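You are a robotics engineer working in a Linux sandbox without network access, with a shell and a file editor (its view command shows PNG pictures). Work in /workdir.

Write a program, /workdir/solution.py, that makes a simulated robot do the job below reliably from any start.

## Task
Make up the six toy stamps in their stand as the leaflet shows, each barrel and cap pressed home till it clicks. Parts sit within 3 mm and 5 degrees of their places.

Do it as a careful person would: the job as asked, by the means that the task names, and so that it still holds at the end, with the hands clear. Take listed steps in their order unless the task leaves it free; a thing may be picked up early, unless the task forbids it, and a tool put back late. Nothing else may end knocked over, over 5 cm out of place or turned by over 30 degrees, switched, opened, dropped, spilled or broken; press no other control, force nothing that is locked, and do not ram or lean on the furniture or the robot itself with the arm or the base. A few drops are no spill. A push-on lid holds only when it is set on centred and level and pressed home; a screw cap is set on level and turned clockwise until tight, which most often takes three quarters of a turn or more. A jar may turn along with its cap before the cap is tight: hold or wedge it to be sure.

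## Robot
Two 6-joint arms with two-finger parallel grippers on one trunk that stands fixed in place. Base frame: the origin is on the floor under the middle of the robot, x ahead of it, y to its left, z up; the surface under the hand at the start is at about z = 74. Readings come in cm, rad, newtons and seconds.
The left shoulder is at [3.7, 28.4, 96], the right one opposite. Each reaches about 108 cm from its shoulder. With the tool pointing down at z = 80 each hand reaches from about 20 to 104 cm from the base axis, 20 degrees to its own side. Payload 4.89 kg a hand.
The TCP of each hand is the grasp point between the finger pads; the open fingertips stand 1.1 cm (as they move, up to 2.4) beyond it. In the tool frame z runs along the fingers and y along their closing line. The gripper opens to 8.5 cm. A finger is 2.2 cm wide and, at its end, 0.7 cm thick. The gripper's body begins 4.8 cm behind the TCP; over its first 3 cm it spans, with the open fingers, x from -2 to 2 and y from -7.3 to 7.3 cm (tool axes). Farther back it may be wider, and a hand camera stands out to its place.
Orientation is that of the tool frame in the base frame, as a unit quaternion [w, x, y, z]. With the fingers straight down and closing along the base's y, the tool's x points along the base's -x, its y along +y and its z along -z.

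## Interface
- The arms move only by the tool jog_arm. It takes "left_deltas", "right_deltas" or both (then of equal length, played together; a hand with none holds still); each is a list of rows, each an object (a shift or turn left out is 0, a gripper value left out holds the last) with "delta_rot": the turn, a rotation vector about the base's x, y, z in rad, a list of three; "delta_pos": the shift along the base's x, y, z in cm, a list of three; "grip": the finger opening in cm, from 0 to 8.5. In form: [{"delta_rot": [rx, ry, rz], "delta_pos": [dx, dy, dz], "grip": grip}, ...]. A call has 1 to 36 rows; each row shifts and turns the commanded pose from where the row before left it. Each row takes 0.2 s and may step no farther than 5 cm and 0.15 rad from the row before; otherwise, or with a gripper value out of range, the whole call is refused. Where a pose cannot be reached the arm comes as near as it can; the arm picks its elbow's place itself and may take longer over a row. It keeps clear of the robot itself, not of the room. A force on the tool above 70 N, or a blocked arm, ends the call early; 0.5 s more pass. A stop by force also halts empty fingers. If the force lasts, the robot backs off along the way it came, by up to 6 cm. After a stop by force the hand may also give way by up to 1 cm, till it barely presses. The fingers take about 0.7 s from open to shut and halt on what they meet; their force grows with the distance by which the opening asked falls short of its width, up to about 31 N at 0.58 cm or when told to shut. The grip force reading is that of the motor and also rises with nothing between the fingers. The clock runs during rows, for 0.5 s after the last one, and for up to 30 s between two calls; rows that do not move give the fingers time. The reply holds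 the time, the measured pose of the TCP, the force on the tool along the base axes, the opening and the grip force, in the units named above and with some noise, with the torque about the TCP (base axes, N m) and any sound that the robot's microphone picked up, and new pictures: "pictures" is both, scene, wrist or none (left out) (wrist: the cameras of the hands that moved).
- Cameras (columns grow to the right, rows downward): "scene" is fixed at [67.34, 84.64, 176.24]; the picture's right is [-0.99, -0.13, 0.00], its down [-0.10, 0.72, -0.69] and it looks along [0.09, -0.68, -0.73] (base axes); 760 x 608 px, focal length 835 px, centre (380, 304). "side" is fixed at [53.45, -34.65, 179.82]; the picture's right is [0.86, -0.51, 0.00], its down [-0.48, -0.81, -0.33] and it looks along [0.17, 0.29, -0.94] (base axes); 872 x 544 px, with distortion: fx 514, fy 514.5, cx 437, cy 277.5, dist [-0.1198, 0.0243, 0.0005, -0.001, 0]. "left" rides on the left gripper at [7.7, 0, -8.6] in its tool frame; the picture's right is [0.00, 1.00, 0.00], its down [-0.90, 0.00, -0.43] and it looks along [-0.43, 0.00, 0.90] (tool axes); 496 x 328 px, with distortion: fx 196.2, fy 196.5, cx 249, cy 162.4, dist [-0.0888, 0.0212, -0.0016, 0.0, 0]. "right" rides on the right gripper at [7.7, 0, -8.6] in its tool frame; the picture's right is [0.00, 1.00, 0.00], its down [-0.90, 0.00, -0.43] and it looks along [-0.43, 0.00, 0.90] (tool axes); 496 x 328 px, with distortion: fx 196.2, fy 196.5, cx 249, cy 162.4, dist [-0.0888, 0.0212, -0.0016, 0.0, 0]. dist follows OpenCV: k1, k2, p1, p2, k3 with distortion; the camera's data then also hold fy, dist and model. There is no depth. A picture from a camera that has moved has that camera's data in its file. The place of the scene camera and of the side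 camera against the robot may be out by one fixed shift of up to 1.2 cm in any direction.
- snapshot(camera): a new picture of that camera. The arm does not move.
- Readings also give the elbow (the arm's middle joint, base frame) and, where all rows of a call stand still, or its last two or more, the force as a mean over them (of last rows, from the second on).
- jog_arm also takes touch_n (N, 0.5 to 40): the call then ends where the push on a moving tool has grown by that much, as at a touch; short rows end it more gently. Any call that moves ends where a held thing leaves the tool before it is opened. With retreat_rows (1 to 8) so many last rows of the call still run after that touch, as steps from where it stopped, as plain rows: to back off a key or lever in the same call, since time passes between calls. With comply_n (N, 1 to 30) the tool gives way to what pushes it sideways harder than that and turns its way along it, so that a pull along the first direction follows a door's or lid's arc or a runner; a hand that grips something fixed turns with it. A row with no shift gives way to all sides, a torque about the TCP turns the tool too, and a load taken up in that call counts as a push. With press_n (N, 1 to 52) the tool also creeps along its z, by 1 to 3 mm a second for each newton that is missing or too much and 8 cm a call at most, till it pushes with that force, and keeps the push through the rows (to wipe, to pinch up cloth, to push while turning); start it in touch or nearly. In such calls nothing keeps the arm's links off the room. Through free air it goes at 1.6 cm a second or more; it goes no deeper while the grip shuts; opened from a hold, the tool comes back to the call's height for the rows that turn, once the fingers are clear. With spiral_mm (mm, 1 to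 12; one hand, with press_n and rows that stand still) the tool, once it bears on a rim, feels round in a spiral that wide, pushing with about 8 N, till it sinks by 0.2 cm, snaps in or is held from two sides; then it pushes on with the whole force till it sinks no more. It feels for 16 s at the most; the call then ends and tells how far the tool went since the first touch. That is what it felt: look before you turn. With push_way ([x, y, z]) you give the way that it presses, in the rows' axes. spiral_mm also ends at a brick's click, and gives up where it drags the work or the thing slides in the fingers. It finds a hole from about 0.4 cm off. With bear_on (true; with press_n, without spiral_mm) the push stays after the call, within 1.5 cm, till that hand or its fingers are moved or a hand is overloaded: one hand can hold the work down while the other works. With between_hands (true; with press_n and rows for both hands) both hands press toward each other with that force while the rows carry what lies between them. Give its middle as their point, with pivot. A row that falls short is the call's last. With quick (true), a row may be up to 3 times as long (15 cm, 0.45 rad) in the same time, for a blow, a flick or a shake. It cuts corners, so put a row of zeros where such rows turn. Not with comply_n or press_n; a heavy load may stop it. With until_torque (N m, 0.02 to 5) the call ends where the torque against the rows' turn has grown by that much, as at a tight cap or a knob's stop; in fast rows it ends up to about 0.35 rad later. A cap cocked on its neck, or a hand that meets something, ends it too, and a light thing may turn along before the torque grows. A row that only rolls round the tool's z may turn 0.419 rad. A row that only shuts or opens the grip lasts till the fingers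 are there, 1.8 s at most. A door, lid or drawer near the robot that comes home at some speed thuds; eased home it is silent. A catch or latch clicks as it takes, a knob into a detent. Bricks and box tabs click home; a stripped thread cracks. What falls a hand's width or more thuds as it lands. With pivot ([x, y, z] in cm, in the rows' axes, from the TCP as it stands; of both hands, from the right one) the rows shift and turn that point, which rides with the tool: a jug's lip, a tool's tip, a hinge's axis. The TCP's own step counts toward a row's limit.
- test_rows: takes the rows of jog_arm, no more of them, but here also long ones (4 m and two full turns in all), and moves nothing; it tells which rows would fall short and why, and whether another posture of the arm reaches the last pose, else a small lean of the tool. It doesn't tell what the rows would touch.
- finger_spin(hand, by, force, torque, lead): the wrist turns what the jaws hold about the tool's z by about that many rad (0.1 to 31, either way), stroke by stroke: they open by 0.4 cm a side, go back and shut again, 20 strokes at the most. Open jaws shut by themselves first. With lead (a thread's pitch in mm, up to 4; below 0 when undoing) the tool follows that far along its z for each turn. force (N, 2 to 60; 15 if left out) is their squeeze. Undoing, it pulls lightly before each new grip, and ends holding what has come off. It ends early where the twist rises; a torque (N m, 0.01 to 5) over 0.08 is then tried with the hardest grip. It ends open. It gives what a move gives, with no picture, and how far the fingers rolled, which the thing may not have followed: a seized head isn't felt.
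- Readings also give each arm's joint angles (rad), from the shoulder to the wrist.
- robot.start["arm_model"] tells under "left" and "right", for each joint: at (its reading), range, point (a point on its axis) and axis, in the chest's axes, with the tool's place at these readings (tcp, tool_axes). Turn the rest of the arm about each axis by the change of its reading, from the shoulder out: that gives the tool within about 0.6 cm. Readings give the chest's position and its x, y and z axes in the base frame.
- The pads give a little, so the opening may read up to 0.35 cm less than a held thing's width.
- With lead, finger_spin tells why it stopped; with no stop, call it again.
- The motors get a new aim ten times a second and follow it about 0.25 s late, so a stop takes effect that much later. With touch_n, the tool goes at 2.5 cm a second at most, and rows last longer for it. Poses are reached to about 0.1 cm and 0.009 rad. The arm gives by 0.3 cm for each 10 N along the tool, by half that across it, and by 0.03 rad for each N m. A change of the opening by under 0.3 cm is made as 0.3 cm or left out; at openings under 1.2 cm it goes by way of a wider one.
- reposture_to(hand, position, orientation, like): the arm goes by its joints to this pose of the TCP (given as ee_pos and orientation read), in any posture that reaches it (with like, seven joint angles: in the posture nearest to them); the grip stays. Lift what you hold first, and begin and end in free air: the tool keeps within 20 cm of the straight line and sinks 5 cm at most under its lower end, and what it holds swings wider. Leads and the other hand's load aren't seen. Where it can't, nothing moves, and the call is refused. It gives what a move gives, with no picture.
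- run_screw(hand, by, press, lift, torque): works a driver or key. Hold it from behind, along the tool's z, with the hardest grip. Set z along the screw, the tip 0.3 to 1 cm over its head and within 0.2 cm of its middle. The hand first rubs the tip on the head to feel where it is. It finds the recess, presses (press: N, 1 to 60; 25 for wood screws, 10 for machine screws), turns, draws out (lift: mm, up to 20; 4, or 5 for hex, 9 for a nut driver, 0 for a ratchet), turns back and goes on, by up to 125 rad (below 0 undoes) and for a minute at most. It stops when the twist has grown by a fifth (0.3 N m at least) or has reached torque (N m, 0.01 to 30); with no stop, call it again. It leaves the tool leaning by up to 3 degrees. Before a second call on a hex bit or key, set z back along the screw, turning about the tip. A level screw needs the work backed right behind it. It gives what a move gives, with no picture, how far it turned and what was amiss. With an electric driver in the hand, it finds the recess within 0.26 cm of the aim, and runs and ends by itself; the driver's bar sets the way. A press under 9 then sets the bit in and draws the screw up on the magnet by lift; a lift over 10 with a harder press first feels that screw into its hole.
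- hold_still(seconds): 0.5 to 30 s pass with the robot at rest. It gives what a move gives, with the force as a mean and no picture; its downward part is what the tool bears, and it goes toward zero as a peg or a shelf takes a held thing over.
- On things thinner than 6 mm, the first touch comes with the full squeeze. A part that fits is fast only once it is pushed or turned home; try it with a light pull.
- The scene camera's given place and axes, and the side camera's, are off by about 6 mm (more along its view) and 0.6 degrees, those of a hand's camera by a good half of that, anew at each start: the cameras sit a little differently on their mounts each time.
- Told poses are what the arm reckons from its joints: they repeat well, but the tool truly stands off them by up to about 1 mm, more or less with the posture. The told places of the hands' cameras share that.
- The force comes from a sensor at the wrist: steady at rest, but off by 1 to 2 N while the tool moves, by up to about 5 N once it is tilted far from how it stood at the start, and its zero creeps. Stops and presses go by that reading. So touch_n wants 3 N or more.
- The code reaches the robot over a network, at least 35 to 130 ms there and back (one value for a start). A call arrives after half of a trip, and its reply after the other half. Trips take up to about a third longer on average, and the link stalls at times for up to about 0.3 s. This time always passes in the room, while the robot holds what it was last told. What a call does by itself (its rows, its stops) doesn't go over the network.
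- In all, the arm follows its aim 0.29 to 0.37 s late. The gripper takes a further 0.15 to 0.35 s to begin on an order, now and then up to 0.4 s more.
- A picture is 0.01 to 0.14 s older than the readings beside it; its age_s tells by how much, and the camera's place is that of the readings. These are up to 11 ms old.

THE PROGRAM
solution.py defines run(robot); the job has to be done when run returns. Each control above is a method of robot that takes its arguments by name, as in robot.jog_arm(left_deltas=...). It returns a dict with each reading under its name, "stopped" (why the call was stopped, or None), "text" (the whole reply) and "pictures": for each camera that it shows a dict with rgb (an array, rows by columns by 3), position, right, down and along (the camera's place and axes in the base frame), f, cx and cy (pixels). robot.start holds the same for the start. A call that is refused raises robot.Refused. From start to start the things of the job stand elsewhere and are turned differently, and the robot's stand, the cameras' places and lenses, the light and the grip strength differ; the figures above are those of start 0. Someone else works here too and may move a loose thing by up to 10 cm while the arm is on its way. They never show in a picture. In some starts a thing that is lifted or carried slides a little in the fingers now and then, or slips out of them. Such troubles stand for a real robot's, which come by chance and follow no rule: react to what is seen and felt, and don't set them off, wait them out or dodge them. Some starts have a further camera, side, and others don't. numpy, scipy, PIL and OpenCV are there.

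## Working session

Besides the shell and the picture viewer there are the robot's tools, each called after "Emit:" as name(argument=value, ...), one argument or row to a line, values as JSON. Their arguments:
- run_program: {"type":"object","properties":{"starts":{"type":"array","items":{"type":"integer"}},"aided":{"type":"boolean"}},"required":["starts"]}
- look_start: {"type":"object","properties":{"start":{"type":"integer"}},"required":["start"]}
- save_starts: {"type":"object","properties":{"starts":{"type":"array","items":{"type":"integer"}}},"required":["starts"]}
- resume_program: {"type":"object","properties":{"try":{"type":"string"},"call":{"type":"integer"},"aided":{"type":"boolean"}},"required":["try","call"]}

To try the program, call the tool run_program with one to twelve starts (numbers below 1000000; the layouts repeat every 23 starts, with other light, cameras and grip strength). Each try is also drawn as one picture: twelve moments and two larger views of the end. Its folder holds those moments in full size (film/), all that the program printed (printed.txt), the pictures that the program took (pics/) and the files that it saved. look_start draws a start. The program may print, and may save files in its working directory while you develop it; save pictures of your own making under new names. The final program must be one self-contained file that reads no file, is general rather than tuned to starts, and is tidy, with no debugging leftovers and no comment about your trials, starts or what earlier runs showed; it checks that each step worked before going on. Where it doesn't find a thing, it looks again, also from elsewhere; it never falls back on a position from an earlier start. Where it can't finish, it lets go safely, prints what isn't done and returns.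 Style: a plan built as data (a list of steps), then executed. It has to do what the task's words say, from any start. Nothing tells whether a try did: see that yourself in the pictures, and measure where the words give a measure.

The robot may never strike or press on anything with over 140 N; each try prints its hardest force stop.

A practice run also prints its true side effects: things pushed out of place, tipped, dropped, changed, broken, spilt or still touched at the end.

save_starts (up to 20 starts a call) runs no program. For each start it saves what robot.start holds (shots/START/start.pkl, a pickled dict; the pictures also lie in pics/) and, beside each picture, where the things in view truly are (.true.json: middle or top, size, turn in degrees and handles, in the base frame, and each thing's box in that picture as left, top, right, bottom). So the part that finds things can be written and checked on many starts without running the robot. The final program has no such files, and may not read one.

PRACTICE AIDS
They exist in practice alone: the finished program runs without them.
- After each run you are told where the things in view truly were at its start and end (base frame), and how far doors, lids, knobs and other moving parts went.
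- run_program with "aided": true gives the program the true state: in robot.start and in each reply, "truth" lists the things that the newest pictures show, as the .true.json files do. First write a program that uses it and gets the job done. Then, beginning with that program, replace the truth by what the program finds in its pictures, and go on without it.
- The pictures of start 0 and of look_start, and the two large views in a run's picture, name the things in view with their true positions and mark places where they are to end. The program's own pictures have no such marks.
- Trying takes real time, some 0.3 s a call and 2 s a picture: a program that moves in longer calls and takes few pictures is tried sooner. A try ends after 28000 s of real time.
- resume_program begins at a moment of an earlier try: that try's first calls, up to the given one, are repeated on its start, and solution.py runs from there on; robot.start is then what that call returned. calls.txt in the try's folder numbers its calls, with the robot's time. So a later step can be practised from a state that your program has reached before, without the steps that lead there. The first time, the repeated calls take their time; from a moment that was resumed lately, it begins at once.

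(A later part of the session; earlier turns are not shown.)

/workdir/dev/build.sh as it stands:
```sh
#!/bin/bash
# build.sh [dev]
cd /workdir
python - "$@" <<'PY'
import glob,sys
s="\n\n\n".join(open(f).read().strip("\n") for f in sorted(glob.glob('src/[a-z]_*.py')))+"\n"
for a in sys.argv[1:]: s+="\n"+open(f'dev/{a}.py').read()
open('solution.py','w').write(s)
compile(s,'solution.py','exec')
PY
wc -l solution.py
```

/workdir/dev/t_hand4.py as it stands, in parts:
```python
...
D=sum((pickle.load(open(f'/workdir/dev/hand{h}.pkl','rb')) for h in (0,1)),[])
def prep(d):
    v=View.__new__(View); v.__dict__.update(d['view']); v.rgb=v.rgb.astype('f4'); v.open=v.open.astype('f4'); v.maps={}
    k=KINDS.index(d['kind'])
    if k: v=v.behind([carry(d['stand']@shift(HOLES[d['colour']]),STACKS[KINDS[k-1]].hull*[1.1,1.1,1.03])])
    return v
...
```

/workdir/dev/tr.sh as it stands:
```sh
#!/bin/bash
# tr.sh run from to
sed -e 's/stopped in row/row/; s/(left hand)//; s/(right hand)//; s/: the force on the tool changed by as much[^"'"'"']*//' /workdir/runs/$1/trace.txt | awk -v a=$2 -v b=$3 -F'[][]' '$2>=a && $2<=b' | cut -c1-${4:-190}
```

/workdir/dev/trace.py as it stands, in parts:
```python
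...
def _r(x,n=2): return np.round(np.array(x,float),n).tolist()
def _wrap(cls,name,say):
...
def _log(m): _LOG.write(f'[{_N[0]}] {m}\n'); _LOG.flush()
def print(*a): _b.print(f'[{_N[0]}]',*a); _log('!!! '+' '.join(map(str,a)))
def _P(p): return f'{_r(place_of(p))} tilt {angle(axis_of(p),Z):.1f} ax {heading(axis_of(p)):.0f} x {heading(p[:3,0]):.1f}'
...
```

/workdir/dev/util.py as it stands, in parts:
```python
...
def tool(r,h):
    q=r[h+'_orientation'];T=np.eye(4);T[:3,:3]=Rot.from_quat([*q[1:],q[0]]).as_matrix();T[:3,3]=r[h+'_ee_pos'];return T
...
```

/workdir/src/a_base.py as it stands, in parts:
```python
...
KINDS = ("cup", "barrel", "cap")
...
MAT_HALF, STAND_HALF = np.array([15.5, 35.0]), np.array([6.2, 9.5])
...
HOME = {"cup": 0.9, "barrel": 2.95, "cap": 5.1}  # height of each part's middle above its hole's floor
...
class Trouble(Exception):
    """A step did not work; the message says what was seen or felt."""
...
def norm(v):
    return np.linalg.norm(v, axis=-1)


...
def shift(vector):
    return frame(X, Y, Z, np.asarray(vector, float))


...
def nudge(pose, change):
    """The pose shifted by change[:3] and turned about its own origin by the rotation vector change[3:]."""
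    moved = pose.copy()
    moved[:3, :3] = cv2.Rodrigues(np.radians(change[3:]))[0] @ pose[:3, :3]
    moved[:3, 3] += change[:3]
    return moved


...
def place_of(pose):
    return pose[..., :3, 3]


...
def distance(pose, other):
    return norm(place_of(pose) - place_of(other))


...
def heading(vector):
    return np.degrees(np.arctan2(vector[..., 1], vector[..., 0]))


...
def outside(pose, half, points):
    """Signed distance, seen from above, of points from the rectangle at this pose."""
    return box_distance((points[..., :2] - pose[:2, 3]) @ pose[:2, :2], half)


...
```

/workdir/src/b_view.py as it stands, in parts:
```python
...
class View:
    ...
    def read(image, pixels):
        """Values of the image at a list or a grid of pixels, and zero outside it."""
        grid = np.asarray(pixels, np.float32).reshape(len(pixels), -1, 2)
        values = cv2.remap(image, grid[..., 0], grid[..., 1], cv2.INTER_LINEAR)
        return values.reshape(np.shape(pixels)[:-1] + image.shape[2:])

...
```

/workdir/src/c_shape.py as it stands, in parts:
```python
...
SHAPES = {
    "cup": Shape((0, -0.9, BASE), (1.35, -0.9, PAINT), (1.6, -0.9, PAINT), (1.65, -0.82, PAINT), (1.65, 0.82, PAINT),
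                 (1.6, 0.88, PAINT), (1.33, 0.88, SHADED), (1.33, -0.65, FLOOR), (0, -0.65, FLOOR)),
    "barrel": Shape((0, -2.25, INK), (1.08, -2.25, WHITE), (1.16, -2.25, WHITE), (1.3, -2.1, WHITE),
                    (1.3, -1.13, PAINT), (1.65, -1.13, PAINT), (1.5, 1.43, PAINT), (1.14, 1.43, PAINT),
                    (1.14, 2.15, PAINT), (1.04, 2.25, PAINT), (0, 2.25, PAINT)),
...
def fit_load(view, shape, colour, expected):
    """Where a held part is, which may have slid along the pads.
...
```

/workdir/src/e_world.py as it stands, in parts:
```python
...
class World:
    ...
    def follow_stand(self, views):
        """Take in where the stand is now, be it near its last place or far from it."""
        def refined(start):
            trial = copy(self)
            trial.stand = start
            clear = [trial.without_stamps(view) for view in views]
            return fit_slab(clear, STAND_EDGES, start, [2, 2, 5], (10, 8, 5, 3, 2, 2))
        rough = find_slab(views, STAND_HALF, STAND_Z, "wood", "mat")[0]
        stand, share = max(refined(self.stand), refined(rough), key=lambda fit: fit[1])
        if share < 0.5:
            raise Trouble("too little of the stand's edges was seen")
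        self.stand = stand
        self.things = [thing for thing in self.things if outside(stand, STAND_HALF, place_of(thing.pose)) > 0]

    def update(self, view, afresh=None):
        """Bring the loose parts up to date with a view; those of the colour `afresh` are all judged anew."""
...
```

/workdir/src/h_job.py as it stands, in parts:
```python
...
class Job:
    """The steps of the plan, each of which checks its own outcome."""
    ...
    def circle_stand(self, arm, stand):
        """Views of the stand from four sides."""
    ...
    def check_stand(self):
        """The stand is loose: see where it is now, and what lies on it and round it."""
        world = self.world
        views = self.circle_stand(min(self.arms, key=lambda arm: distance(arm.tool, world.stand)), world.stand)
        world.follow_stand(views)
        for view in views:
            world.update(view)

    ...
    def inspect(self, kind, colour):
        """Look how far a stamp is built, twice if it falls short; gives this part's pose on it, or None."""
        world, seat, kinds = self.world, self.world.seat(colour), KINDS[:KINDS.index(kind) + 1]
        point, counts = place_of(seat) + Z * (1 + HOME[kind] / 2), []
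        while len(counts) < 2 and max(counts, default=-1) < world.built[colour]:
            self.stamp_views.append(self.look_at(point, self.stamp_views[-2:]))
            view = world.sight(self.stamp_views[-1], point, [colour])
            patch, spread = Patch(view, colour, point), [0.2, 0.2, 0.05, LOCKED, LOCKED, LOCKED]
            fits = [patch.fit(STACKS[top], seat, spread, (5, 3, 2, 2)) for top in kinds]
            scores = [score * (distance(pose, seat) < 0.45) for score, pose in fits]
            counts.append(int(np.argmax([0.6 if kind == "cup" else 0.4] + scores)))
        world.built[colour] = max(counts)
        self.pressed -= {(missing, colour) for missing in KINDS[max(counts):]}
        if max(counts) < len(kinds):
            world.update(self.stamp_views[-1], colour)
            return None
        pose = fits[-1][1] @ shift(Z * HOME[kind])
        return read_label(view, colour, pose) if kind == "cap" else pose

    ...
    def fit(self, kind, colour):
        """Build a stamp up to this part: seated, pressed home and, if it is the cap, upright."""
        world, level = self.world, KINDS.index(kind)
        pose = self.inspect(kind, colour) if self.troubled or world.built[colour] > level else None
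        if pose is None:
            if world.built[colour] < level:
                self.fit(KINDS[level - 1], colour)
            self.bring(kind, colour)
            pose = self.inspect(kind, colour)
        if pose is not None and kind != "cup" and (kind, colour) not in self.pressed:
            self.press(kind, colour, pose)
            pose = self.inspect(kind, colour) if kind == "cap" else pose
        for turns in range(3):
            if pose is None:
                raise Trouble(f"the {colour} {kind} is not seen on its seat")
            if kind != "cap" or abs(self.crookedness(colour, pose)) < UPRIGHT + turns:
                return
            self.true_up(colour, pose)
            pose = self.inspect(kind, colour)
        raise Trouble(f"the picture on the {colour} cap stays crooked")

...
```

```bash
cd /workdir; export OMP_NUM_THREADS=1; python - <<'E'
def sub(f,old,new):
    s=open(f).read(); assert s.count(old)==1,(f,old,s.count(old)); open(f,'w').write(s.replace(old,new))
sub('src/e_world.py','''        if share < 0.5:
            raise Trouble("too little of the stand's edges was seen")
        self.stand = stand
        self.things = [thing for thing in self.things if outside(stand, STAND_HALF, place_of(thing.pose)) > 0]
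''','''        if share > 0.5:
            self.stand = stand
            self.things = [thing for thing in self.things if outside(stand, STAND_HALF, place_of(thing.pose)) > 0]
''')
sub('src/h_job.py','''        world, seat, kinds = self.world, self.world.seat(colour), KINDS[:KINDS.index(kind) + 1]
        point, counts = place_of(seat) + Z * (1 + HOME[kind] / 2), []
        while len(counts) < 2 and max(counts, default=-1) < world.built[colour]:
''','''        world, kinds, counts = self.world, KINDS[:KINDS.index(kind) + 1], []
        while len(counts) < 2 and max(counts, default=-1) < world.built[colour]:
            if counts:
                self.check_stand()
            seat = world.seat(colour)
            point = place_of(seat) + Z * (1 + HOME[kind] / 2)
''')
sub('src/h_job.py','''        world, level = self.world, KINDS.index(kind)
''','''        world, level = self.world, KINDS.index(kind)
        if self.troubled:
            self.check_stand()
''')
E
cat >> dev/trace.py <<'E'
_wrap(Job,'check_stand',lambda s,o:f'stand {_P(s.world.stand)} things {[(t.colour,t.kind,round(t.score,2)) for t in s.world.things]}'[:400])
_fs=fit_slab
def fit_slab(v,e,p,sp,r):
    o=_fs(v,e,p,sp,r)
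    if len(v)>1: _log(f'   slab {_P(p)} -> {_P(o[0])} share {o[1]:.2f}')
    return o
E
dev/build.sh trace rec; sed -n 510,540p runs/015_start15/calls.txt | tr '\n' ';'; cat > dev/t_hand7.py <<'E'
exec(open('/workdir/dev/t_hand4.py').read().split("if __name__")[0])
SL=[(0,0),(0,.35),(0,.7),(0,1.1),(.5,0),(-.5,0)]; R={}
for d in D[int(sys.argv[1])::2]:
    if not d['first']:
        v=prep(d); p,sh=fit_load(v,SHAPES[d['kind']],d['colour'],v.tool@d['pose']); print(d['run'],d['call'],d['kind'],place_of(p)-d['truth']['centre'],round(sh,2)); continue
    v=prep(d); k,c=d['kind'],d['colour']
    for j,(sx,sz) in enumerate(SL):
        p,sh=fit_load(v,SHAPES[k],c,v.tool@shift([-sx,0,-sz])@d['pose']); R.setdefault((k,j),[]).append(np.r_[place_of(p)-d['truth']['centre'],sh])
for k in KINDS:
    r=[]
    for j in range(len(SL)):
        e=np.array(R[k,j]); h=norm(e[:,:2]); r.append(f'{np.sqrt((h**2).mean()):.2f}/{(h>.22).sum():2d}/{(abs(e[:,2])>.28).sum():2d}/{e[:,3].min():.2f}')
    print(k,len(e),*r)
E
python dev/t_hand7.py 0 & python dev/t_hand7.py 1; wait
```

```text
1707 solution.py
510 1525.5 s jog_arm;511 1526.7 s jog_arm;512 1529.9 s jog_arm;513 1531.0 s jog_arm;514 1533.4 s jog_arm;515 1534.5 s jog_arm;516 1536.8 s jog_arm;517 1537.9 s jog_arm;518 1544.7 s jog_arm;519 1545.8 s jog_arm;520 1548.5 s jog_arm;521 1549.6 s jog_arm;522 1552.5 s jog_arm;523 1553.6 s jog_arm;524 1555.8 s jog_arm;525 1557.0 s jog_arm;526 1563.4 s jog_arm;527 1564.5 s jog_arm;528 1567.0 s jog_arm;529 1570.3 s jog_arm;530 1571.5 s jog_arm;531 1574.1 s jog_arm;532 1579.8 s jog_arm;533 1581.1 s jog_arm;534 1587.8 s jog_arm;535 1589.2 s jog_arm;536 1594.4 s jog_arm;537 1595.6 s jog_arm;538 1600.8 s jog_arm;015_start8 153 barrel [ 0.11 -0.07 -0.05] 0.79
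015_start15 255 cup [0.11 0.07 0.02] 0.6
015_start15 306 cup [0.01 0.07 0.07] 0.58
015_start15 340 cup [ 0.04 -0.04  0.  ] 0.48
015_start15 373 cup [ 0.02 -0.03  0.03] 0.56
015_start16 59 cup [-0.02  0.    0.06] 0.68
014_start1 71 cup [ 0.06 -0.02 -0.05] 0.66
014_start1 269 cup [ 0.06 -0.04  0.  ] 0.53
cup 46 0.10/ 0/ 0/0.50 0.13/ 3/ 0/0.50 0.11/ 0/ 0/0.49 0.11/ 0/ 0/0.49 0.11/ 0/ 0/0.50 0.11/ 0/ 0/0.49
barrel 36 0.11/ 0/ 2/0.54 0.18/10/ 3/0.58 0.15/ 5/ 2/0.56 0.17/ 6/ 2/0.57 0.15/ 5/ 3/0.59 0.15/ 5/ 3/0.57
cap 39 0.09/ 0/ 0/0.90 0.11/ 1/ 0/0.90 0.12/ 1/ 0/0.90 0.11/ 1/ 0/0.90 0.12/ 1/ 0/0.90 0.12/ 1/ 0/0.90
015_start7 73 cup [0.01 0.08 0.01] 0.73
015_start7 270 cup [ 0.04  0.07 -0.02] 0.59
015_start10 249 cup [0.02 0.13 0.08] 0.57
015_start15 298 cup [ 0.1   0.05 -0.  ] 0.6
015_start21 278 cup [ 0.01 -0.01  0.05] 0.52
014_start4 183 barrel [ 0.1   0.05 -0.09] 0.82
014_start20 76 cup [ 0.04  0.04 -0.05] 0.76
cup 46 0.10/ 0/ 0/0.46 0.14/ 1/ 0/0.47 0.11/ 0/ 0/0.44 0.12/ 1/ 1/0.47 0.11/ 0/ 0/0.46 0.11/ 0/ 0/0.48
barrel 39 0.11/ 0/ 1/0.54 0.19/12/ 3/0.55 0.16/ 7/ 1/0.53 0.24/ 6/ 1/0.38 0.16/ 6/ 3/0.51 0.15/ 5/ 2/0.53
cap 36 0.10/ 0/ 0/0.68 0.12/ 0/ 0/0.69 0.12/ 0/ 0/0.69 0.12/ 0/ 0/0.67 0.12/ 1/ 0/0.68 0.12/ 0/ 0/0.69
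```

```bash
cd /workdir; cat > dev/hook_stand.py <<'E'

# ---- development: exercise check_stand with a wrong belief ----
_fit0=Job.fit
_HOOK={('cap','yellow'):[.5,-.4,0,0,0,1.5],('barrel','purple'):[-5,6,0,0,0,12],('cap','purple'):[.2,1.5,0,0,0,-4]}
def _hook(s,kind,colour):
    _fit0(s,kind,colour)
    if (kind,colour) in _HOOK:
        true=s.world.stand; d=_HOOK.pop((kind,colour))
        arm=min(s.arms,key=lambda arm:distance(arm.tool,true))
        views=s.circle_stand(arm,nudge(true,np.array(d,float)))
        s.world.stand=nudge(true,np.array(d,float)); s.world.follow_stand(views)
        _log(f'HOOK {kind} {colour} error {_r(place_of(s.world.stand)-place_of(true))} {heading(s.world.stand[:3,0])-heading(true[:3,0]):.2f}')
        if distance(s.world.stand,true)>.3: s.world.stand=true
        for v in views: s.world.update(v)
PLAN=[st._replace(action=_hook) if st.action.__name__=='fit' else st for st in PLAN]
E
dev/build.sh trace hook_stand rec
```

```text
1723 solution.py
```

Emit:
run_program(
  starts=[0,2,6,11,14,15,18,19,22],
  aided=true,
)

```text
start 0: the program ran to its end; ended at 1082 s after 424 calls; force stops 0; side effects: none; picture: runs/016_start0/film.png
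truly, at the start (base frame, cm): red dust cup middle [80.5, 17.5, 75.5], turned -146.0 degrees; orange dust cup middle [95.2, 26.4, 75.5], turned 127.0 degrees; yellow dust cup middle [86.5, -20.2, 75.5], turned 95.0 degrees; green dust cup middle [86.9, 18.7, 75.5], turned -96.0 degrees; blue dust cup middle [77.2, 26.2, 75.5], turned -40.0 degrees; purple dust cup middle [93.5, 15.5, 75.5], turned -123.0 degrees; red stamp barrel middle [82.5, -33.9, 76.2], turned 109.0 degrees; red picture cap middle [83.4, 11.5, 75.3], turned 122.0 degrees; orange stamp barrel middle [96.5, -21.9, 76.2], turned 24.0 degrees; orange picture cap middle [72.9, -3.7, 75.3], turned -116.0 degrees; yellow stamp barrel middle [77.7, -24.9, 76.2], turned -87.0 degrees; yellow picture cap middle [73.5, 3.5, 75.3], turned 110.0 degrees; green stamp barrel middle [70.5, -25.5, 76.2], turned -141.0 degrees; green picture cap middle [98.6, -4.8, 75.3], turned -180.0 degrees; blue stamp barrel middle [76.9, 9.0, 76.2], turned -147.0 degrees; blue picture cap middle [68.3, -12.1, 75.3], turned 44.0 degrees
truly, at the end (base frame, cm): red dust cup middle [87.8, 1.4, 77.5], turned -158.0 degrees; orange dust cup middle [87.8, -4.9, 77.5], turned 103.0 degrees; yellow dust cup middle [87.8, -11.0, 77.5], turned 106.0 degrees; green dust cup middle [81.6, 1.4, 77.5], turned -107.0 degrees; blue dust cup middle [81.6, -4.8, 77.5], turned -65.0 degrees; purple dust cup middle [81.6, -11.0, 77.5], turned -136.0 degrees; red stamp barrel middle [87.8, 1.4, 79.6], turned -98.0 degrees; red picture cap middle [87.8, 1.4, 81.7], turned -89.0 degrees; orange stamp barrel middle [87.8, -4.9, 79.6], turned -122.0 degrees; orange picture cap middle [87.8, -4.9, 81.7], turned -126.0 degrees; yellow stamp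 barrel middle [87.8, -11.0, 79.6], turned -177.0 degrees; yellow picture cap middle [87.8, -11.0, 81.7], turned 126.0 degrees; green stamp barrel middle [81.6, 1.4, 79.6], turned 120.0 degrees; green picture cap middle [81.6, 1.4, 81.7], turned -162.0 degrees; blue stamp barrel middle [81.6, -4.8, 79.6], turned -142.0 degrees; blue picture cap middle [81.6, -4.8, 81.7], turned -90.0 degrees
[423] All six stamps are made up.

start 2: the program ran to its end; ended at 1202 s after 477 calls; force stops 0; side effects: none; picture: runs/016_start2/film.png
truly, at the start (base frame, cm): red dust cup middle [76.7, 25.8, 75.5], turned 92.0 degrees; orange dust cup middle [77.5, 10.2, 75.5], turned -90.0 degrees; yellow dust cup middle [64.5, -35.0, 75.5], turned -52.0 degrees; green dust cup middle [77.3, 18.9, 75.5], turned 50.0 degrees; blue dust cup middle [70.7, 25.7, 75.5], turned 156.0 degrees; purple dust cup middle [84.9, 17.9, 75.5], turned 22.0 degrees; red stamp barrel middle [80.4, -53.8, 75.6], turned -76.0 degrees; red picture cap middle [66.6, 2.9, 75.3], turned -167.0 degrees; orange stamp barrel middle [92.5, -3.3, 76.2], turned -124.0 degrees; orange picture cap middle [70.9, -21.3, 75.3], turned -163.0 degrees; yellow stamp barrel middle [88.4, -25.0, 76.2], turned -166.0 degrees; yellow picture cap middle [83.5, 26.7, 75.3], turned -74.0 degrees; green stamp barrel middle [81.4, -25.1, 76.2], turned 138.0 degrees; green picture cap middle [91.7, -18.9, 75.3], turned -121.0 degrees; blue stamp barrel middle [64.6, 12.0, 76.2], turned -62.0 degrees; blue picture cap middle [91.9, -39.5, 75.3], turned -13.0 degrees
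truly, at the end (base frame, cm): red dust cup middle [82.8, 1.4, 77.5], turned 87.0 degrees; orange dust cup middle [82.8, -4.9, 77.5], turned -99.0 degrees; yellow dust cup middle [82.8, -11.0, 77.5], turned -28.0 degrees; green dust cup middle [76.6, 1.3, 77.5], turned 39.0 degrees; blue dust cup middle [76.6, -4.8, 77.5], turned 129.0 degrees; purple dust cup middle [76.6, -11.1, 77.5], turned -4.0 degrees; red stamp barrel middle [82.8, 1.4, 79.6], turned 12.0 degrees; red picture cap middle [82.8, 1.4, 81.7], turned -91.0 degrees; orange stamp barrel middle [82.8, -4.9, 79.6], turned -179.0 degrees; orange picture cap middle [82.8, -4.9, 81.7], turned -162.0 degrees; yellow stamp barrel middle [82.8, -11.0, 79.6], turned -83.0 degrees; yellow picture cap middle [82.8, -11.0, 81.7], turned -90.0 degrees; green stamp barrel middle [76.6, 1.3, 79.6], turned -143.0 degrees; green picture cap middle [76.6, 1.3, 81.7], turned -91.0 degrees; blue stamp barrel middle [76.6, -4.8, 79.6], turned -161.0 degrees; blue picture cap middle [76.6, -4.8, 81.7], turned -92.0 degrees
[364] fit the green cap: the green cap, or something beside it, has moved
[476] All six stamps are made up.

start 6: the program ran to its end; ended at 1054 s after 427 calls; force stops 0; side effects: none; picture: runs/016_start6/film.png
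truly, at the start (base frame, cm): red dust cup middle [65.2, 11.5, 75.5], turned -13.0 degrees; orange dust cup middle [65.9, 21.5, 75.5], turned -81.0 degrees; yellow dust cup middle [92.1, -21.6, 75.5], turned 121.0 degrees; green dust cup middle [76.5, 10.6, 75.5], turned -127.0 degrees; blue dust cup middle [73.6, 20.8, 75.5], turned 43.0 degrees; purple dust cup middle [83.9, 10.3, 75.5], turned -58.0 degrees; red stamp barrel middle [78.1, -46.3, 75.8], turned -135.0 degrees; red picture cap middle [91.5, 6.7, 75.3], turned -105.0 degrees; orange stamp barrel middle [69.7, -37.2, 76.2], turned -51.0 degrees; orange picture cap middle [63.6, 0.9, 75.3], turned 126.0 degrees; yellow stamp barrel middle [85.3, -46.1, 75.9], turned -111.0 degrees; yellow picture cap middle [70.0, -0.4, 75.3], turned 7.0 degrees; green stamp barrel middle [71.0, -54.4, 75.6], turned 132.0 degrees; green picture cap middle [74.5, -22.8, 75.3], turned 92.0 degrees; blue stamp barrel middle [70.9, 14.9, 76.2], turned -13.0 degrees; blue picture cap middle [66.0, -18.3, 75.3], turned -62.0 degrees
truly, at the end (base frame, cm): red dust cup middle [82.8, -3.7, 77.5], turned -24.0 degrees; orange dust cup middle [82.8, -9.8, 77.5], turned -106.0 degrees; yellow dust cup middle [82.8, -16.0, 77.5], turned 120.0 degrees; green dust cup middle [76.6, -3.7, 77.5], turned -139.0 degrees; blue dust cup middle [76.6, -9.8, 77.5], turned 18.0 degrees; purple dust cup middle [76.6, -16.1, 77.5], turned -69.0 degrees; red stamp barrel middle [82.8, -3.7, 79.6], turned -102.0 degrees; red picture cap middle [82.8, -3.7, 81.7], turned -90.0 degrees; orange stamp barrel middle [82.8, -9.8, 79.6], turned -113.0 degrees; orange picture cap middle [82.8, -9.8, 81.7], turned 128.0 degrees; yellow stamp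 barrel middle [82.8, -16.0, 79.6], turned -157.0 degrees; yellow picture cap middle [82.8, -16.0, 81.7], turned -19.0 degrees; green stamp barrel middle [76.6, -3.7, 79.6], turned 118.0 degrees; green picture cap middle [76.6, -3.7, 81.7], turned 55.0 degrees; blue stamp barrel middle [76.6, -9.8, 79.6], turned 168.0 degrees; blue picture cap middle [76.6, -9.8, 81.7], turned -91.0 degrees
[426] All six stamps are made up.

start 11: the program ran to its end; ended at 1143 s after 454 calls; force stops 0; side effects: none; picture: runs/016_start11/film.png
truly, at the start (base frame, cm): red dust cup middle [79.9, 34.2, 75.5], turned -90.0 degrees; orange dust cup middle [80.1, 21.8, 75.5], turned 37.0 degrees; yellow dust cup middle [75.1, -11.4, 75.5], turned 0.0 degrees; green dust cup middle [78.7, 27.2, 75.5], turned -90.0 degrees; blue dust cup middle [93.0, 32.6, 75.5], turned 174.0 degrees; purple dust cup middle [69.2, 28.8, 75.5], turned -177.0 degrees; red stamp barrel middle [66.4, -17.8, 76.2], turned -47.0 degrees; red picture cap middle [64.4, 18.9, 75.3], turned 139.0 degrees; orange stamp barrel middle [80.4, -34.4, 75.6], turned 37.0 degrees; orange picture cap middle [68.6, 9.9, 75.3], turned -59.0 degrees; yellow stamp barrel middle [69.7, 0.9, 76.2], turned 45.0 degrees; yellow picture cap middle [92.9, 14.9, 75.3], turned 70.0 degrees; green stamp barrel middle [67.6, -23.6, 76.2], turned -178.0 degrees; green picture cap middle [77.3, -22.1, 75.3], turned 38.0 degrees; blue stamp barrel middle [71.8, 18.4, 76.2], turned 109.0 degrees; blue picture cap middle [92.7, -28.8, 75.3], turned -143.0 degrees
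truly, at the end (base frame, cm): red dust cup middle [82.8, 11.3, 77.5], turned -101.0 degrees; orange dust cup middle [82.8, 5.2, 77.5], turned 26.0 degrees; yellow dust cup middle [82.9, -1.0, 77.5], turned 1.0 degrees; green dust cup middle [76.7, 11.4, 77.5], turned -102.0 degrees; blue dust cup middle [76.6, 5.1, 77.5], turned 146.0 degrees; purple dust cup middle [76.7, -1.1, 77.5], turned 160.0 degrees; red stamp barrel middle [82.8, 11.3, 79.6], turned -177.0 degrees; red picture cap middle [82.8, 11.3, 81.7], turned -90.0 degrees; orange stamp barrel middle [82.8, 5.2, 79.6], turned 90.0 degrees; orange picture cap middle [82.8, 5.2, 81.7], turned -54.0 degrees; yellow stamp barrel middle [82.9, -1.0, 79.6], turned -179.0 degrees; yellow picture cap middle [82.9, -1.0, 81.7], turned 53.0 degrees; green stamp barrel middle [76.7, 11.4, 79.6], turned 152.0 degrees; green picture cap middle [76.7, 11.4, 81.7], turned 54.0 degrees; blue stamp barrel middle [76.6, 5.1, 79.6], turned -159.0 degrees; blue picture cap middle [76.6, 5.1, 81.7], turned -93.0 degrees
[453] All six stamps are made up.

start 14: the program ran to its end; ended at 1939 s after 765 calls; force stops 0; side effects: none; picture: runs/016_start14/film.png
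truly, at the start (base frame, cm): red dust cup middle [79.9, 34.2, 75.5], turned -90.0 degrees; orange dust cup middle [91.6, 16.7, 75.5], turned 86.0 degrees; yellow dust cup middle [75.5, -21.9, 75.5], turned -10.0 degrees; green dust cup middle [64.9, 26.7, 75.5], turned 159.0 degrees; blue dust cup middle [83.5, 18.8, 75.5], turned -90.0 degrees; purple dust cup middle [86.0, 36.4, 75.5], turned 16.0 degrees; red stamp barrel middle [86.5, -27.7, 76.2], turned 85.0 degrees; red picture cap middle [74.9, 33.0, 75.3], turned 74.0 degrees; orange stamp barrel middle [91.6, 2.3, 76.2], turned 70.0 degrees; orange picture cap middle [90.7, 9.4, 75.3], turned -66.0 degrees; yellow stamp barrel middle [64.3, -17.4, 76.2], turned -146.0 degrees; yellow picture cap middle [88.7, 21.6, 75.3], turned 104.0 degrees; green stamp barrel middle [93.7, -11.2, 76.2], turned 117.0 degrees; green picture cap middle [68.8, 1.7, 75.3], turned 143.0 degrees; blue stamp barrel middle [82.5, 23.3, 76.2], turned -160.0 degrees; blue picture cap middle [87.0, -19.6, 75.3], turned 16.0 degrees
truly, at the end (base frame, cm): red dust cup middle [82.8, 11.4, 77.5], turned -90.0 degrees; orange dust cup middle [82.8, 5.1, 77.5], turned 73.0 degrees; yellow dust cup middle [82.8, -1.0, 77.5], turned -11.0 degrees; green dust cup middle [76.6, 11.3, 77.5], turned 150.0 degrees; blue dust cup middle [76.6, 5.1, 77.5], turned -80.0 degrees; purple dust cup middle [76.6, -1.1, 77.5], turned -7.0 degrees; red stamp barrel middle [82.8, 11.4, 79.6], turned -56.0 degrees; red picture cap middle [82.8, 11.4, 81.7], turned -90.0 degrees; orange stamp barrel middle [82.8, 5.1, 79.6], turned 82.0 degrees; orange picture cap middle [82.8, 5.1, 81.7], turned -54.0 degrees; yellow stamp barrel middle [82.8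, -1.0, 79.6], turned -70.0 degrees; yellow picture cap middle [82.8, -1.0, 81.7], turned 54.0 degrees; green stamp barrel middle [76.6, 11.3, 79.6], turned -179.0 degrees; green picture cap middle [76.6, 11.3, 81.7], turned 126.0 degrees; blue stamp barrel middle [76.6, 5.1, 79.6], turned -159.0 degrees; blue picture cap middle [76.6, 5.1, 81.7], turned -91.0 degrees
[290] fit the blue cup: the blue cup was not found
[334] fit the blue cup: the blue cup was not found
[378] fit the blue cup: the blue cup was not found
[422] fit the blue cup: the blue cup was not found
[466] fit the blue cup: the blue cup was not found
[510] fit the blue cup: the blue cup was not found
[687] fit the blue cap: the blue cap is no longer between the fingers
[764] All six stamps are made up.

start 15: the program ran to its end; ended at 1348 s after 520 calls; force stops 0; side effects: none; picture: runs/016_start15/film.png
truly, at the start (base frame, cm): red dust cup middle [94.2, 24.4, 75.5], turned -102.0 degrees; orange dust cup middle [73.7, 23.7, 75.5], turned 48.0 degrees; yellow dust cup middle [92.6, -19.2, 75.5], turned 48.0 degrees; green dust cup middle [85.9, 25.0, 75.5], turned -4.0 degrees; blue dust cup middle [89.2, 8.8, 75.5], turned 76.0 degrees; purple dust cup middle [97.9, 16.7, 75.5], turned -49.0 degrees; red stamp barrel middle [97.3, -25.2, 76.2], turned -177.0 degrees; red picture cap middle [70.4, 17.1, 75.3], turned -118.0 degrees; orange stamp barrel middle [79.4, -35.6, 76.2], turned -106.0 degrees; orange picture cap middle [80.3, -27.4, 75.3], turned -65.0 degrees; yellow stamp barrel middle [96.3, -34.5, 76.2], turned 78.0 degrees; yellow picture cap middle [97.3, 5.6, 75.3], turned 90.0 degrees; green stamp barrel middle [92.0, -47.1, 75.6], turned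 109.0 degrees; green picture cap middle [94.9, -13.8, 75.3], turned 179.0 degrees; blue stamp barrel middle [76.7, 11.0, 76.2], turned 83.0 degrees; blue picture cap middle [69.6, -39.3, 75.3], turned 117.0 degrees
truly, at the end (base frame, cm): red dust cup middle [87.8, 1.4, 77.5], turned -115.0 degrees; orange dust cup middle [87.8, -4.8, 77.5], turned 34.0 degrees; yellow dust cup middle [87.8, -10.9, 77.5], turned 30.0 degrees; green dust cup middle [81.6, 1.4, 77.5], turned -17.0 degrees; blue dust cup middle [81.6, -4.8, 77.5], turned 111.0 degrees; purple dust cup middle [81.6, -11.0, 77.5], turned -76.0 degrees; red stamp barrel middle [87.8, 1.4, 79.6], turned -95.0 degrees; red picture cap middle [87.8, 1.4, 81.7], turned -91.0 degrees; orange stamp barrel middle [87.8, -4.8, 79.6], turned -157.0 degrees; orange picture cap middle [87.8, -4.8, 81.7], turned -54.0 degrees; yellow stamp barrel middle [87.8, -10.9, 79.6], turned -139.0 degrees; yellow picture cap middle [87.8, -10.9, 81.7], turned 54.0 degrees; green stamp barrel middle [81.6, 1.4, 79.6], turned -124.0 degrees; green picture cap middle [81.6, 1.4, 81.7], turned -162.0 degrees; blue stamp barrel middle [81.6, -4.8, 79.6], turned -179.0 degrees; blue picture cap middle [81.6, -4.8, 81.7], turned -90.0 degrees
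[147] fit the yellow barrel: the yellow barrel is no longer between the fingers
[186] fit the yellow barrel: the yellow barrel was not found
[235] fit the red cap: the fingers shut to 2.2 cm, which is not the width of the red cap
[519] All six stamps are made up.

start 18: the program ran to its end; ended at 1239 s after 474 calls; force stops 0; side effects: none; picture: runs/016_start18/film.png
truly, at the start (base frame, cm): red dust cup middle [65.9, 33.2, 75.5], turned -94.0 degrees; orange dust cup middle [76.7, 19.2, 75.5], turned 54.0 degrees; yellow dust cup middle [92.1, -7.0, 75.5], turned -16.0 degrees; green dust cup middle [77.7, 35.0, 75.5], turned -164.0 degrees; blue dust cup middle [77.8, 26.9, 75.5], turned 117.0 degrees; purple dust cup middle [90.8, 16.9, 75.5], turned -79.0 degrees; red stamp barrel middle [96.3, 2.9, 75.6], turned 65.0 degrees; red picture cap middle [66.1, 26.9, 75.3], turned 32.0 degrees; orange stamp barrel middle [76.8, -18.9, 76.2], turned 33.0 degrees; orange picture cap middle [62.5, -9.0, 75.1], turned 47.0 degrees; yellow stamp barrel middle [66.4, 1.1, 76.2], turned 1.0 degrees; yellow picture cap middle [71.6, 29.3, 75.3], turned -19.0 degrees; green stamp barrel middle [67.7, -29.2, 76.2], turned 25.0 degrees; green picture cap middle [69.6, 7.0, 75.3], turned -177.0 degrees; blue stamp barrel middle [69.4, 17.8, 76.2], turned -34.0 degrees; blue picture cap middle [81.9, -12.1, 75.3], turned 71.0 degrees
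truly, at the end (base frame, cm): red dust cup middle [82.5, 11.5, 77.5], turned -108.0 degrees; orange dust cup middle [82.5, 5.3, 77.5], turned 51.0 degrees; yellow dust cup middle [82.4, -0.9, 77.5], turned -16.0 degrees; green dust cup middle [76.4, 11.5, 77.5], turned -178.0 degrees; blue dust cup middle [76.2, 5.4, 77.5], turned 104.0 degrees; purple dust cup middle [76.1, -0.8, 77.5], turned -91.0 degrees; red stamp barrel middle [82.5, 11.5, 79.6], turned -11.0 degrees; red picture cap middle [82.5, 11.5, 81.7], turned -91.0 degrees; orange stamp barrel middle [82.5, 5.3, 79.6], turned -89.0 degrees; orange picture cap middle [82.5, 5.3, 81.7], turned 54.0 degrees; yellow stamp barrel middle [82.4, -0.9, 79.6], turned 151.0 degrees; yellow picture cap middle [82.4, -0.9, 81.7], turned -19.0 degrees; green stamp barrel middle [76.4, 11.5, 79.6], turned -122.0 degrees; green picture cap middle [76.4, 11.5, 81.7], turned -163.0 degrees; blue stamp barrel middle [76.2, 5.4, 79.6], turned -158.0 degrees; blue picture cap middle [76.2, 5.4, 81.7], turned -91.0 degrees
[72] fit the orange cup: the orange cup is no longer between the fingers
[473] All six stamps are made up.

start 19: the program ran to its end; ended at 1128 s after 442 calls; force stops 0; side effects: none; picture: runs/016_start19/film.png
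truly, at the start (base frame, cm): red dust cup middle [79.9, 34.2, 75.5], turned -90.0 degrees; orange dust cup middle [73.0, 35.2, 75.5], turned -38.0 degrees; yellow dust cup middle [93.4, -15.6, 75.5], turned 68.0 degrees; green dust cup middle [83.3, 18.4, 75.5], turned -156.0 degrees; blue dust cup middle [93.2, 24.6, 75.5], turned -43.0 degrees; purple dust cup middle [76.9, 22.4, 75.5], turned 94.0 degrees; red stamp barrel middle [72.2, -12.5, 76.2], turned -79.0 degrees; red picture cap middle [66.0, 29.6, 75.3], turned 156.0 degrees; orange stamp barrel middle [80.1, -35.3, 75.6], turned 51.0 degrees; orange picture cap middle [87.5, -29.2, 75.3], turned 1.0 degrees; yellow stamp barrel middle [67.5, -24.6, 76.2], turned -17.0 degrees; yellow picture cap middle [67.6, 14.0, 75.3], turned 168.0 degrees; green stamp barrel middle [92.9, -2.4, 76.2], turned -120.0 degrees; green picture cap middle [92.2, -24.9, 75.3], turned -74.0 degrees; blue stamp barrel middle [70.8, 21.4, 76.2], turned 72.0 degrees; blue picture cap middle [64.1, -2.0, 75.3], turned -4.0 degrees
truly, at the end (base frame, cm): red dust cup middle [82.8, 11.3, 77.5], turned -101.0 degrees; orange dust cup middle [82.8, 5.2, 77.5], turned -61.0 degrees; yellow dust cup middle [82.8, -1.0, 77.5], turned 66.0 degrees; green dust cup middle [76.7, 11.4, 77.5], turned -145.0 degrees; blue dust cup middle [76.7, 5.1, 77.5], turned -59.0 degrees; purple dust cup middle [76.6, -1.1, 77.5], turned 85.0 degrees; red stamp barrel middle [82.8, 11.3, 79.6], turned 171.0 degrees; red picture cap middle [82.8, 11.3, 81.7], turned -89.0 degrees; orange stamp barrel middle [82.8, 5.2, 79.6], turned 97.0 degrees; orange picture cap middle [82.8, 5.2, 81.7], turned 20.0 degrees; yellow stamp barrel middle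 [82.8, -1.0, 79.6], turned -178.0 degrees; yellow picture cap middle [82.8, -1.0, 81.7], turned -163.0 degrees; green stamp barrel middle [76.7, 11.4, 79.6], turned 103.0 degrees; green picture cap middle [76.7, 11.4, 81.7], turned -18.0 degrees; blue stamp barrel middle [76.7, 5.1, 79.6], turned -158.0 degrees; blue picture cap middle [76.7, 5.1, 81.7], turned -91.0 degrees
[441] All six stamps are made up.

start 22: the program ran to its end; ended at 1428 s after 575 calls; force stops 0; side effects: none; picture: runs/016_start22/film.png
truly, at the start (base frame, cm): red dust cup middle [83.4, 22.6, 75.5], turned 72.0 degrees; orange dust cup middle [75.2, 14.7, 75.5], turned 177.0 degrees; yellow dust cup middle [89.8, -28.9, 75.5], turned -40.0 degrees; green dust cup middle [83.1, 15.2, 75.5], turned 96.0 degrees; blue dust cup middle [64.4, 25.7, 75.5], turned 77.0 degrees; purple dust cup middle [65.6, 3.9, 75.5], turned 3.0 degrees; red stamp barrel middle [78.8, -31.3, 76.2], turned 166.0 degrees; red picture cap middle [92.8, 12.4, 75.3], turned -104.0 degrees; orange stamp barrel middle [60.4, -28.2, 75.6], turned -163.0 degrees; orange picture cap middle [71.5, -38.7, 75.3], turned -84.0 degrees; yellow stamp barrel middle [90.2, -5.5, 76.2], turned 90.0 degrees; yellow picture cap middle [91.2, 19.4, 75.3], turned -88.0 degrees; green stamp barrel middle [63.5, -20.0, 76.2], turned 50.0 degrees; green picture cap middle [72.9, -31.6, 75.3], turned -16.0 degrees; blue stamp barrel middle [92.9, 3.4, 76.2], turned -11.0 degrees; blue picture cap middle [93.6, -35.7, 75.3], turned -72.0 degrees
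truly, at the end (base frame, cm): red dust cup middle [82.8, 1.3, 77.5], turned 61.0 degrees; orange dust cup middle [82.7, -4.8, 77.5], turned 166.0 degrees; yellow dust cup middle [82.7, -11.0, 77.5], turned -42.0 degrees; green dust cup middle [76.5, 1.3, 77.5], turned 83.0 degrees; blue dust cup middle [76.6, -4.9, 77.5], turned 60.0 degrees; purple dust cup middle [76.6, -11.1, 77.5], turned -8.0 degrees; red stamp barrel middle [82.8, 1.3, 79.6], turned -127.0 degrees; red picture cap middle [82.8, 1.3, 81.7], turned -90.0 degrees; orange stamp barrel middle [82.7, -4.8, 79.6], turned 90.0 degrees; orange picture cap middle [82.7, -4.8, 81.7], turned -54.0 degrees; yellow stamp barrel middle [82.7, -11.0, 79.6], turned -61.0 degrees; yellow picture cap middle [82.7, -11.0, 81.7], turned -89.0 degrees; green stamp barrel middle [76.5, 1.3, 79.6], turned 169.0 degrees; green picture cap middle [76.5, 1.3, 81.7], turned -19.0 degrees; blue stamp barrel middle [76.6, -4.9, 79.6], turned -180.0 degrees; blue picture cap middle [76.6, -4.9, 81.7], turned -93.0 degrees
[80] fit the yellow cup: the yellow cup, or something beside it, has moved
[410] fit the purple barrel: the purple barrel was not found
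[450] fit the purple barrel: the purple barrel was not found
[574] All six stamps are made up.
```

```bash
cd /workdir; grep -h HOOK runs/016_*/trace.txt | awk '{print $3,$4,$6,$7,$8,$9}' | column -c 200; dev/tr.sh 016_start14 255 345 260 | grep -v slab | head -30;  dev/tr.sh 016_start14 505 545 260| grep -v slab; echo; dev/tr.sh 016_start22 385 480 260 | grep -v slab | head -40
```

```text
[255]    left {'touch_n': 4} z 79.95 F [-0.4, -0.6, 1.5] w 3.32 ['row 15 ']
[259] inspect: green cup [76.61, 11.32, 77.5] tilt 0.0 ax 30 x 0.2 off [-0.05, 0.02, -0.0]
[259] fit: ===== green cup done t=655.5,448.3 cpu 50
[290] !!! fit the blue cup: the blue cup was not found
[298] check_stand: stand [79.72, 5.19, 77.3] tilt 0.0 ax 0 x 0.1 things [('green', 'cap', np.float64(0.92)), ('purple', 'barrel', np.float64(0.78)), ('purple', 'cup', np.float64(0.87)), ('purple', 'cap', np.float64(0.9)), ('purple', 'cup', np.float64(0.33)), (
[300] inspect: blue cup None built 0
[334] !!! fit the blue cup: the blue cup was not found
[342] check_stand: stand [79.71, 5.16, 77.3] tilt 0.0 ax 0 x 0.1 things [('green', 'cap', np.float64(0.92)), ('purple', 'barrel', np.float64(0.78)), ('purple', 'cup', np.float64(0.87)), ('purple', 'cap', np.float64(0.9)), ('purple', 'cup', np.float64(0.33)), (
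[344] inspect: blue cup None built 0
[510] !!! fit the blue cup: the blue cup was not found
[518] check_stand: stand [79.71, 5.17, 77.3] tilt 0.0 ax 0 x 0.1 things [('green', 'cap', np.float64(0.92)), ('purple', 'barrel', np.float64(0.78)), ('purple', 'cup', np.float64(0.87)), ('purple', 'cap', np.float64(0.9)), ('purple', 'cup', np.float64(0.34)), (
[521] inspect: blue cup None built 0
[523] find: blue cup 0.85 [83.55, 18.74, 75.5] tilt 0.0 ax 156 x -0.0
[523] plan: 0.1 left w3.3/4.3/0 lean 0 tilt 0 roll 53 stop None
[526]    left {'touch_n': 5} z 77.87 F [-0.5, -0.2, 1.2] w 4.29 []
[530] load: blue cup d [0.04, 0.07, 0.01] rot [-0.0, -0.0, -0.0] world [76.57, 2.24, 80.96] tilt 0.3 ax 95 x 12.0
[530] find_seat: [-0.02, -0.05, 0.0]
[533]    left {'touch_n': 4} z 79.86 F [-0.3, -0.1, 1.6] w 3.35 ['row 13 ']
[537] inspect: blue cup [76.61, 5.16, 77.5] tilt 0.0 ax 128 x 0.1 off [-0.03, -0.0, 0.0]
[537] fit: ===== blue cup done t=1345.7,1305.2 cpu 113
[539] find: purple cup 0.88 [86.06, 36.37, 75.5] tilt 0.0 ax -147 x 0.0
[539] plan: 0.0 left w3.3/4.3/0 lean 0 tilt 0 roll 6 stop None
[542]    left {'touch_n': 5} z 77.86 F [-0.2, -0.7, 0.9] w 4.32 []

[410] !!! fit the purple barrel: the purple barrel was not found
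[418] check_stand: stand [79.64, -4.98, 77.3] tilt 0.0 ax 0 x 0.2 things [('blue', 'cap', np.float64(0.9)), ('green', 'cap', np.float64(0.9)), ('purple', 'cap', np.float64(0.79)), ('purple', 'barrel', np.float64(0.91))]
[420] inspect: purple barrel None built 1
[450] !!! fit the purple barrel: the purple barrel was not found
[458] check_stand: stand [79.65, -4.98, 77.3] tilt 0.0 ax 0 x 0.1 things [('blue', 'cap', np.float64(0.9)), ('green', 'cap', np.float64(0.9)), ('purple', 'cap', np.float64(0.95)), ('purple', 'barrel', np.float64(0.88))]
[460] inspect: purple barrel None built 1
[462] find: purple barrel 0.92 [69.96, -6.21, 76.18] tilt 93.4 ax 24 x -156.2
[462] plan: 4.9 right w3.25/4.25/0 lean 78 tilt 15 roll -4 stop [69.0, -18.0, 76.0]
[465]    right {'touch_n': 5} z 77.47 F [-0.3, -2.0, -0.6] w 4.25 []
[469]    right {'touch_n': 5} z 78.96 F [0.5, -1.9, -1.4] w 3.2 []
[470]    right {'touch_n': 4} z 77.43 F [0.5, -1.9, 0.3] w 3.2 ['row 16 ']
[474] find: purple barrel 0.92 [68.7, -18.21, 76.18] tilt 93.4 ax -23 x 156.7
[474] plan: 0.5 right w3.25/4.25/0 lean 48 tilt 45 roll 18 stop None
[477]    right {'touch_n': 5} z 77.28 F [1.7, -2.7, -3.0] w 4.28 []bash: column: command not found
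```

```bash
cd /workdir; dev/tr.sh 016_start18 40 135 200; ls runs/016_start18/film
```

```text
[43]    slab [79.0, 5.0, 74.6] tilt 0.0 ax 0 x 0.0 -> [78.61, 5.13, 74.6] tilt 0.0 ax 0 x -0.1 share 0.75
[45] find: red cup 0.84 [65.89, 33.18, 75.5] tilt 0.0 ax -119 x 0.0
[45] plan: 0.0 left w3.3/4.3/0 lean 0 tilt 0 roll 4 stop None
[48]    left {'touch_n': 5} z 77.88 F [0.5, 0.4, 0.5] w 4.28 []
[52] load: red cup d [0.01, 0.01, 0.0] rot [0.0, -0.0, 0.0] world [85.7, 11.31, 81.0] tilt 0.4 ax 174 x -12.1
[52] find_seat: [0.06, 0.03, 0.0]
[55]    left {'touch_n': 4} z 80.18 F [0.4, 0.3, 1.2] w 3.37 ['row 11 ']
[56]    left {'touch_n': 6} z 79.89 F [0.7, 0.2, 1.5] w 3.37 ['row 6 ']
[60] inspect: red cup [82.83, 11.35, 77.49] tilt 0.0 ax 112 x -0.0 off [0.06, 0.05, -0.01]
[60] fit: ===== red cup done t=152.2,76.5 cpu 24
[62] find: orange cup 0.89 [76.75, 19.15, 75.5] tilt 0.0 ax 162 x 0.0
[62] plan: 0.0 left w3.3/4.3/0 lean 0 tilt 0 roll 4 stop None
[65]    left {'touch_n': 5} z 77.82 F [0.1, -0.1, 0.9] w 4.32 []
[69] load: orange cup d [0.03, 0.01, -0.05] rot [-0.0, -0.0, -0.0] world [85.82, 6.67, 80.98] tilt 0.1 ax -112 x -12.1
[69] find_seat: [0.06, 0.02, 0.0]
[72]    left {'touch_n': 4} z 81.07 F [0.5, -0.2, 0.6] w 2.24 ['row 1 : the held thing left the tool; the commanded p']
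[72] !!! fit the orange cup: the orange cup is no longer between the fingers
[81]    slab [79.7, 5.15, 77.3] tilt 0.0 ax 0 x -0.0 -> [79.69, 5.17, 77.3] tilt 0.0 ax 0 x -0.0 share 0.99
[81]    slab [79.5, 5.0, 77.3] tilt 0.0 ax 0 x 0.0 -> [79.69, 5.17, 77.3] tilt 0.0 ax 0 x -0.0 share 0.99
[81] check_stand: stand [79.69, 5.17, 77.3] tilt 0.0 ax 0 x -0.0 things [('orange', 'cap', np.float64(0.9)), ('purple', 'barrel', np.float64(0.9)), ('red', 'barrel', np.float64(0.76)), ('blue', 'cap',
[83] inspect: orange cup None built 0
[87] find: orange cup 0.81 [82.79, 5.17, 77.51] tilt 1.0 ax -11 x -0.5
[87] plan: 0.0 left w3.3/4.3/0 lean 0 tilt 1 roll -4 stop None
[90]    left {'touch_n': 5} z 79.79 F [0.2, -0.3, 0.7] w 4.32 []
[94] load: orange cup d [0.01, 0.01, -0.09] rot [-0.0, -0.0, -0.0] world [85.74, 6.7, 81.09] tilt 0.2 ax -102 x -0.4
[94] find_seat: [0.03, -0.01, 0.0]
[97]    left {'touch_n': 4} z 79.85 F [0.5, 0.0, 1.2] w 3.37 ['row 14 ']
[101] inspect: orange cup [82.81, 5.15, 77.49] tilt 0.0 ax -17 x -0.0 off [0.05, -0.02, -0.01]
[101] fit: ===== orange cup done t=244.6,76.5 cpu 30
[106] find: yellow cup 0.87 [92.11, -7.07, 75.52] tilt 2.8 ax -172 x 0.0
[106] plan: 0.2 right w3.3/4.3/0 lean 12 tilt 15 roll 2 stop None
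[109]    right {'touch_n': 5} z 78.06 F [0.0, 0.6, 1.3] w 4.32 []
[113] load: yellow cup d [0.06, -0.03, 0.07] rot [-0.0, 0.0, 0.0] world [85.76, -1.02, 80.93] tilt 0.0 ax -66 x -0.1
[113] find_seat: [0.0, -0.07, 0.0]
[116]    right {'touch_n': 4} z 80.13 F [-0.2, 0.4, 1.3] w 3.37 ['row 14 ']
[120] inspect: yellow cup [82.8, -1.06, 77.5] tilt 0.0 ax -165 x -0.0 off [0.04, -0.08, -0.0]
[120] fit: ===== yellow cup done t=256.7,290.1 cpu 32
[125] find: red barrel 0.92 [96.27, 2.86, 75.57] tilt 96.0 ax -32 x 148.3
[125] plan: 6.8 left w3.25/4.25/0 lean -138 tilt 42 roll -165 stop [83.0, 21.0, 76.0]
[129]    left {'touch_n': 5} z 76.79 F [-0.5, -0.7, -1.7] w 4.32 []
[133]    left {'touch_n': 5} z 78.83 F [1.5, 0.0, -0.8] w 3.25 []
[134]    left {'touch_n': 4} z 77.42 F [1.5, -0.2, 0.4] w 3.25 ['row 16 ']
00_0s.png
01_41s.png
02_77s.png
03_141s.png
04_200s.png
05_289s.png
06_410s.png
07_567s.png
08_745s.png
09_935s.png
10_1094s.png
11_1239s.png
```

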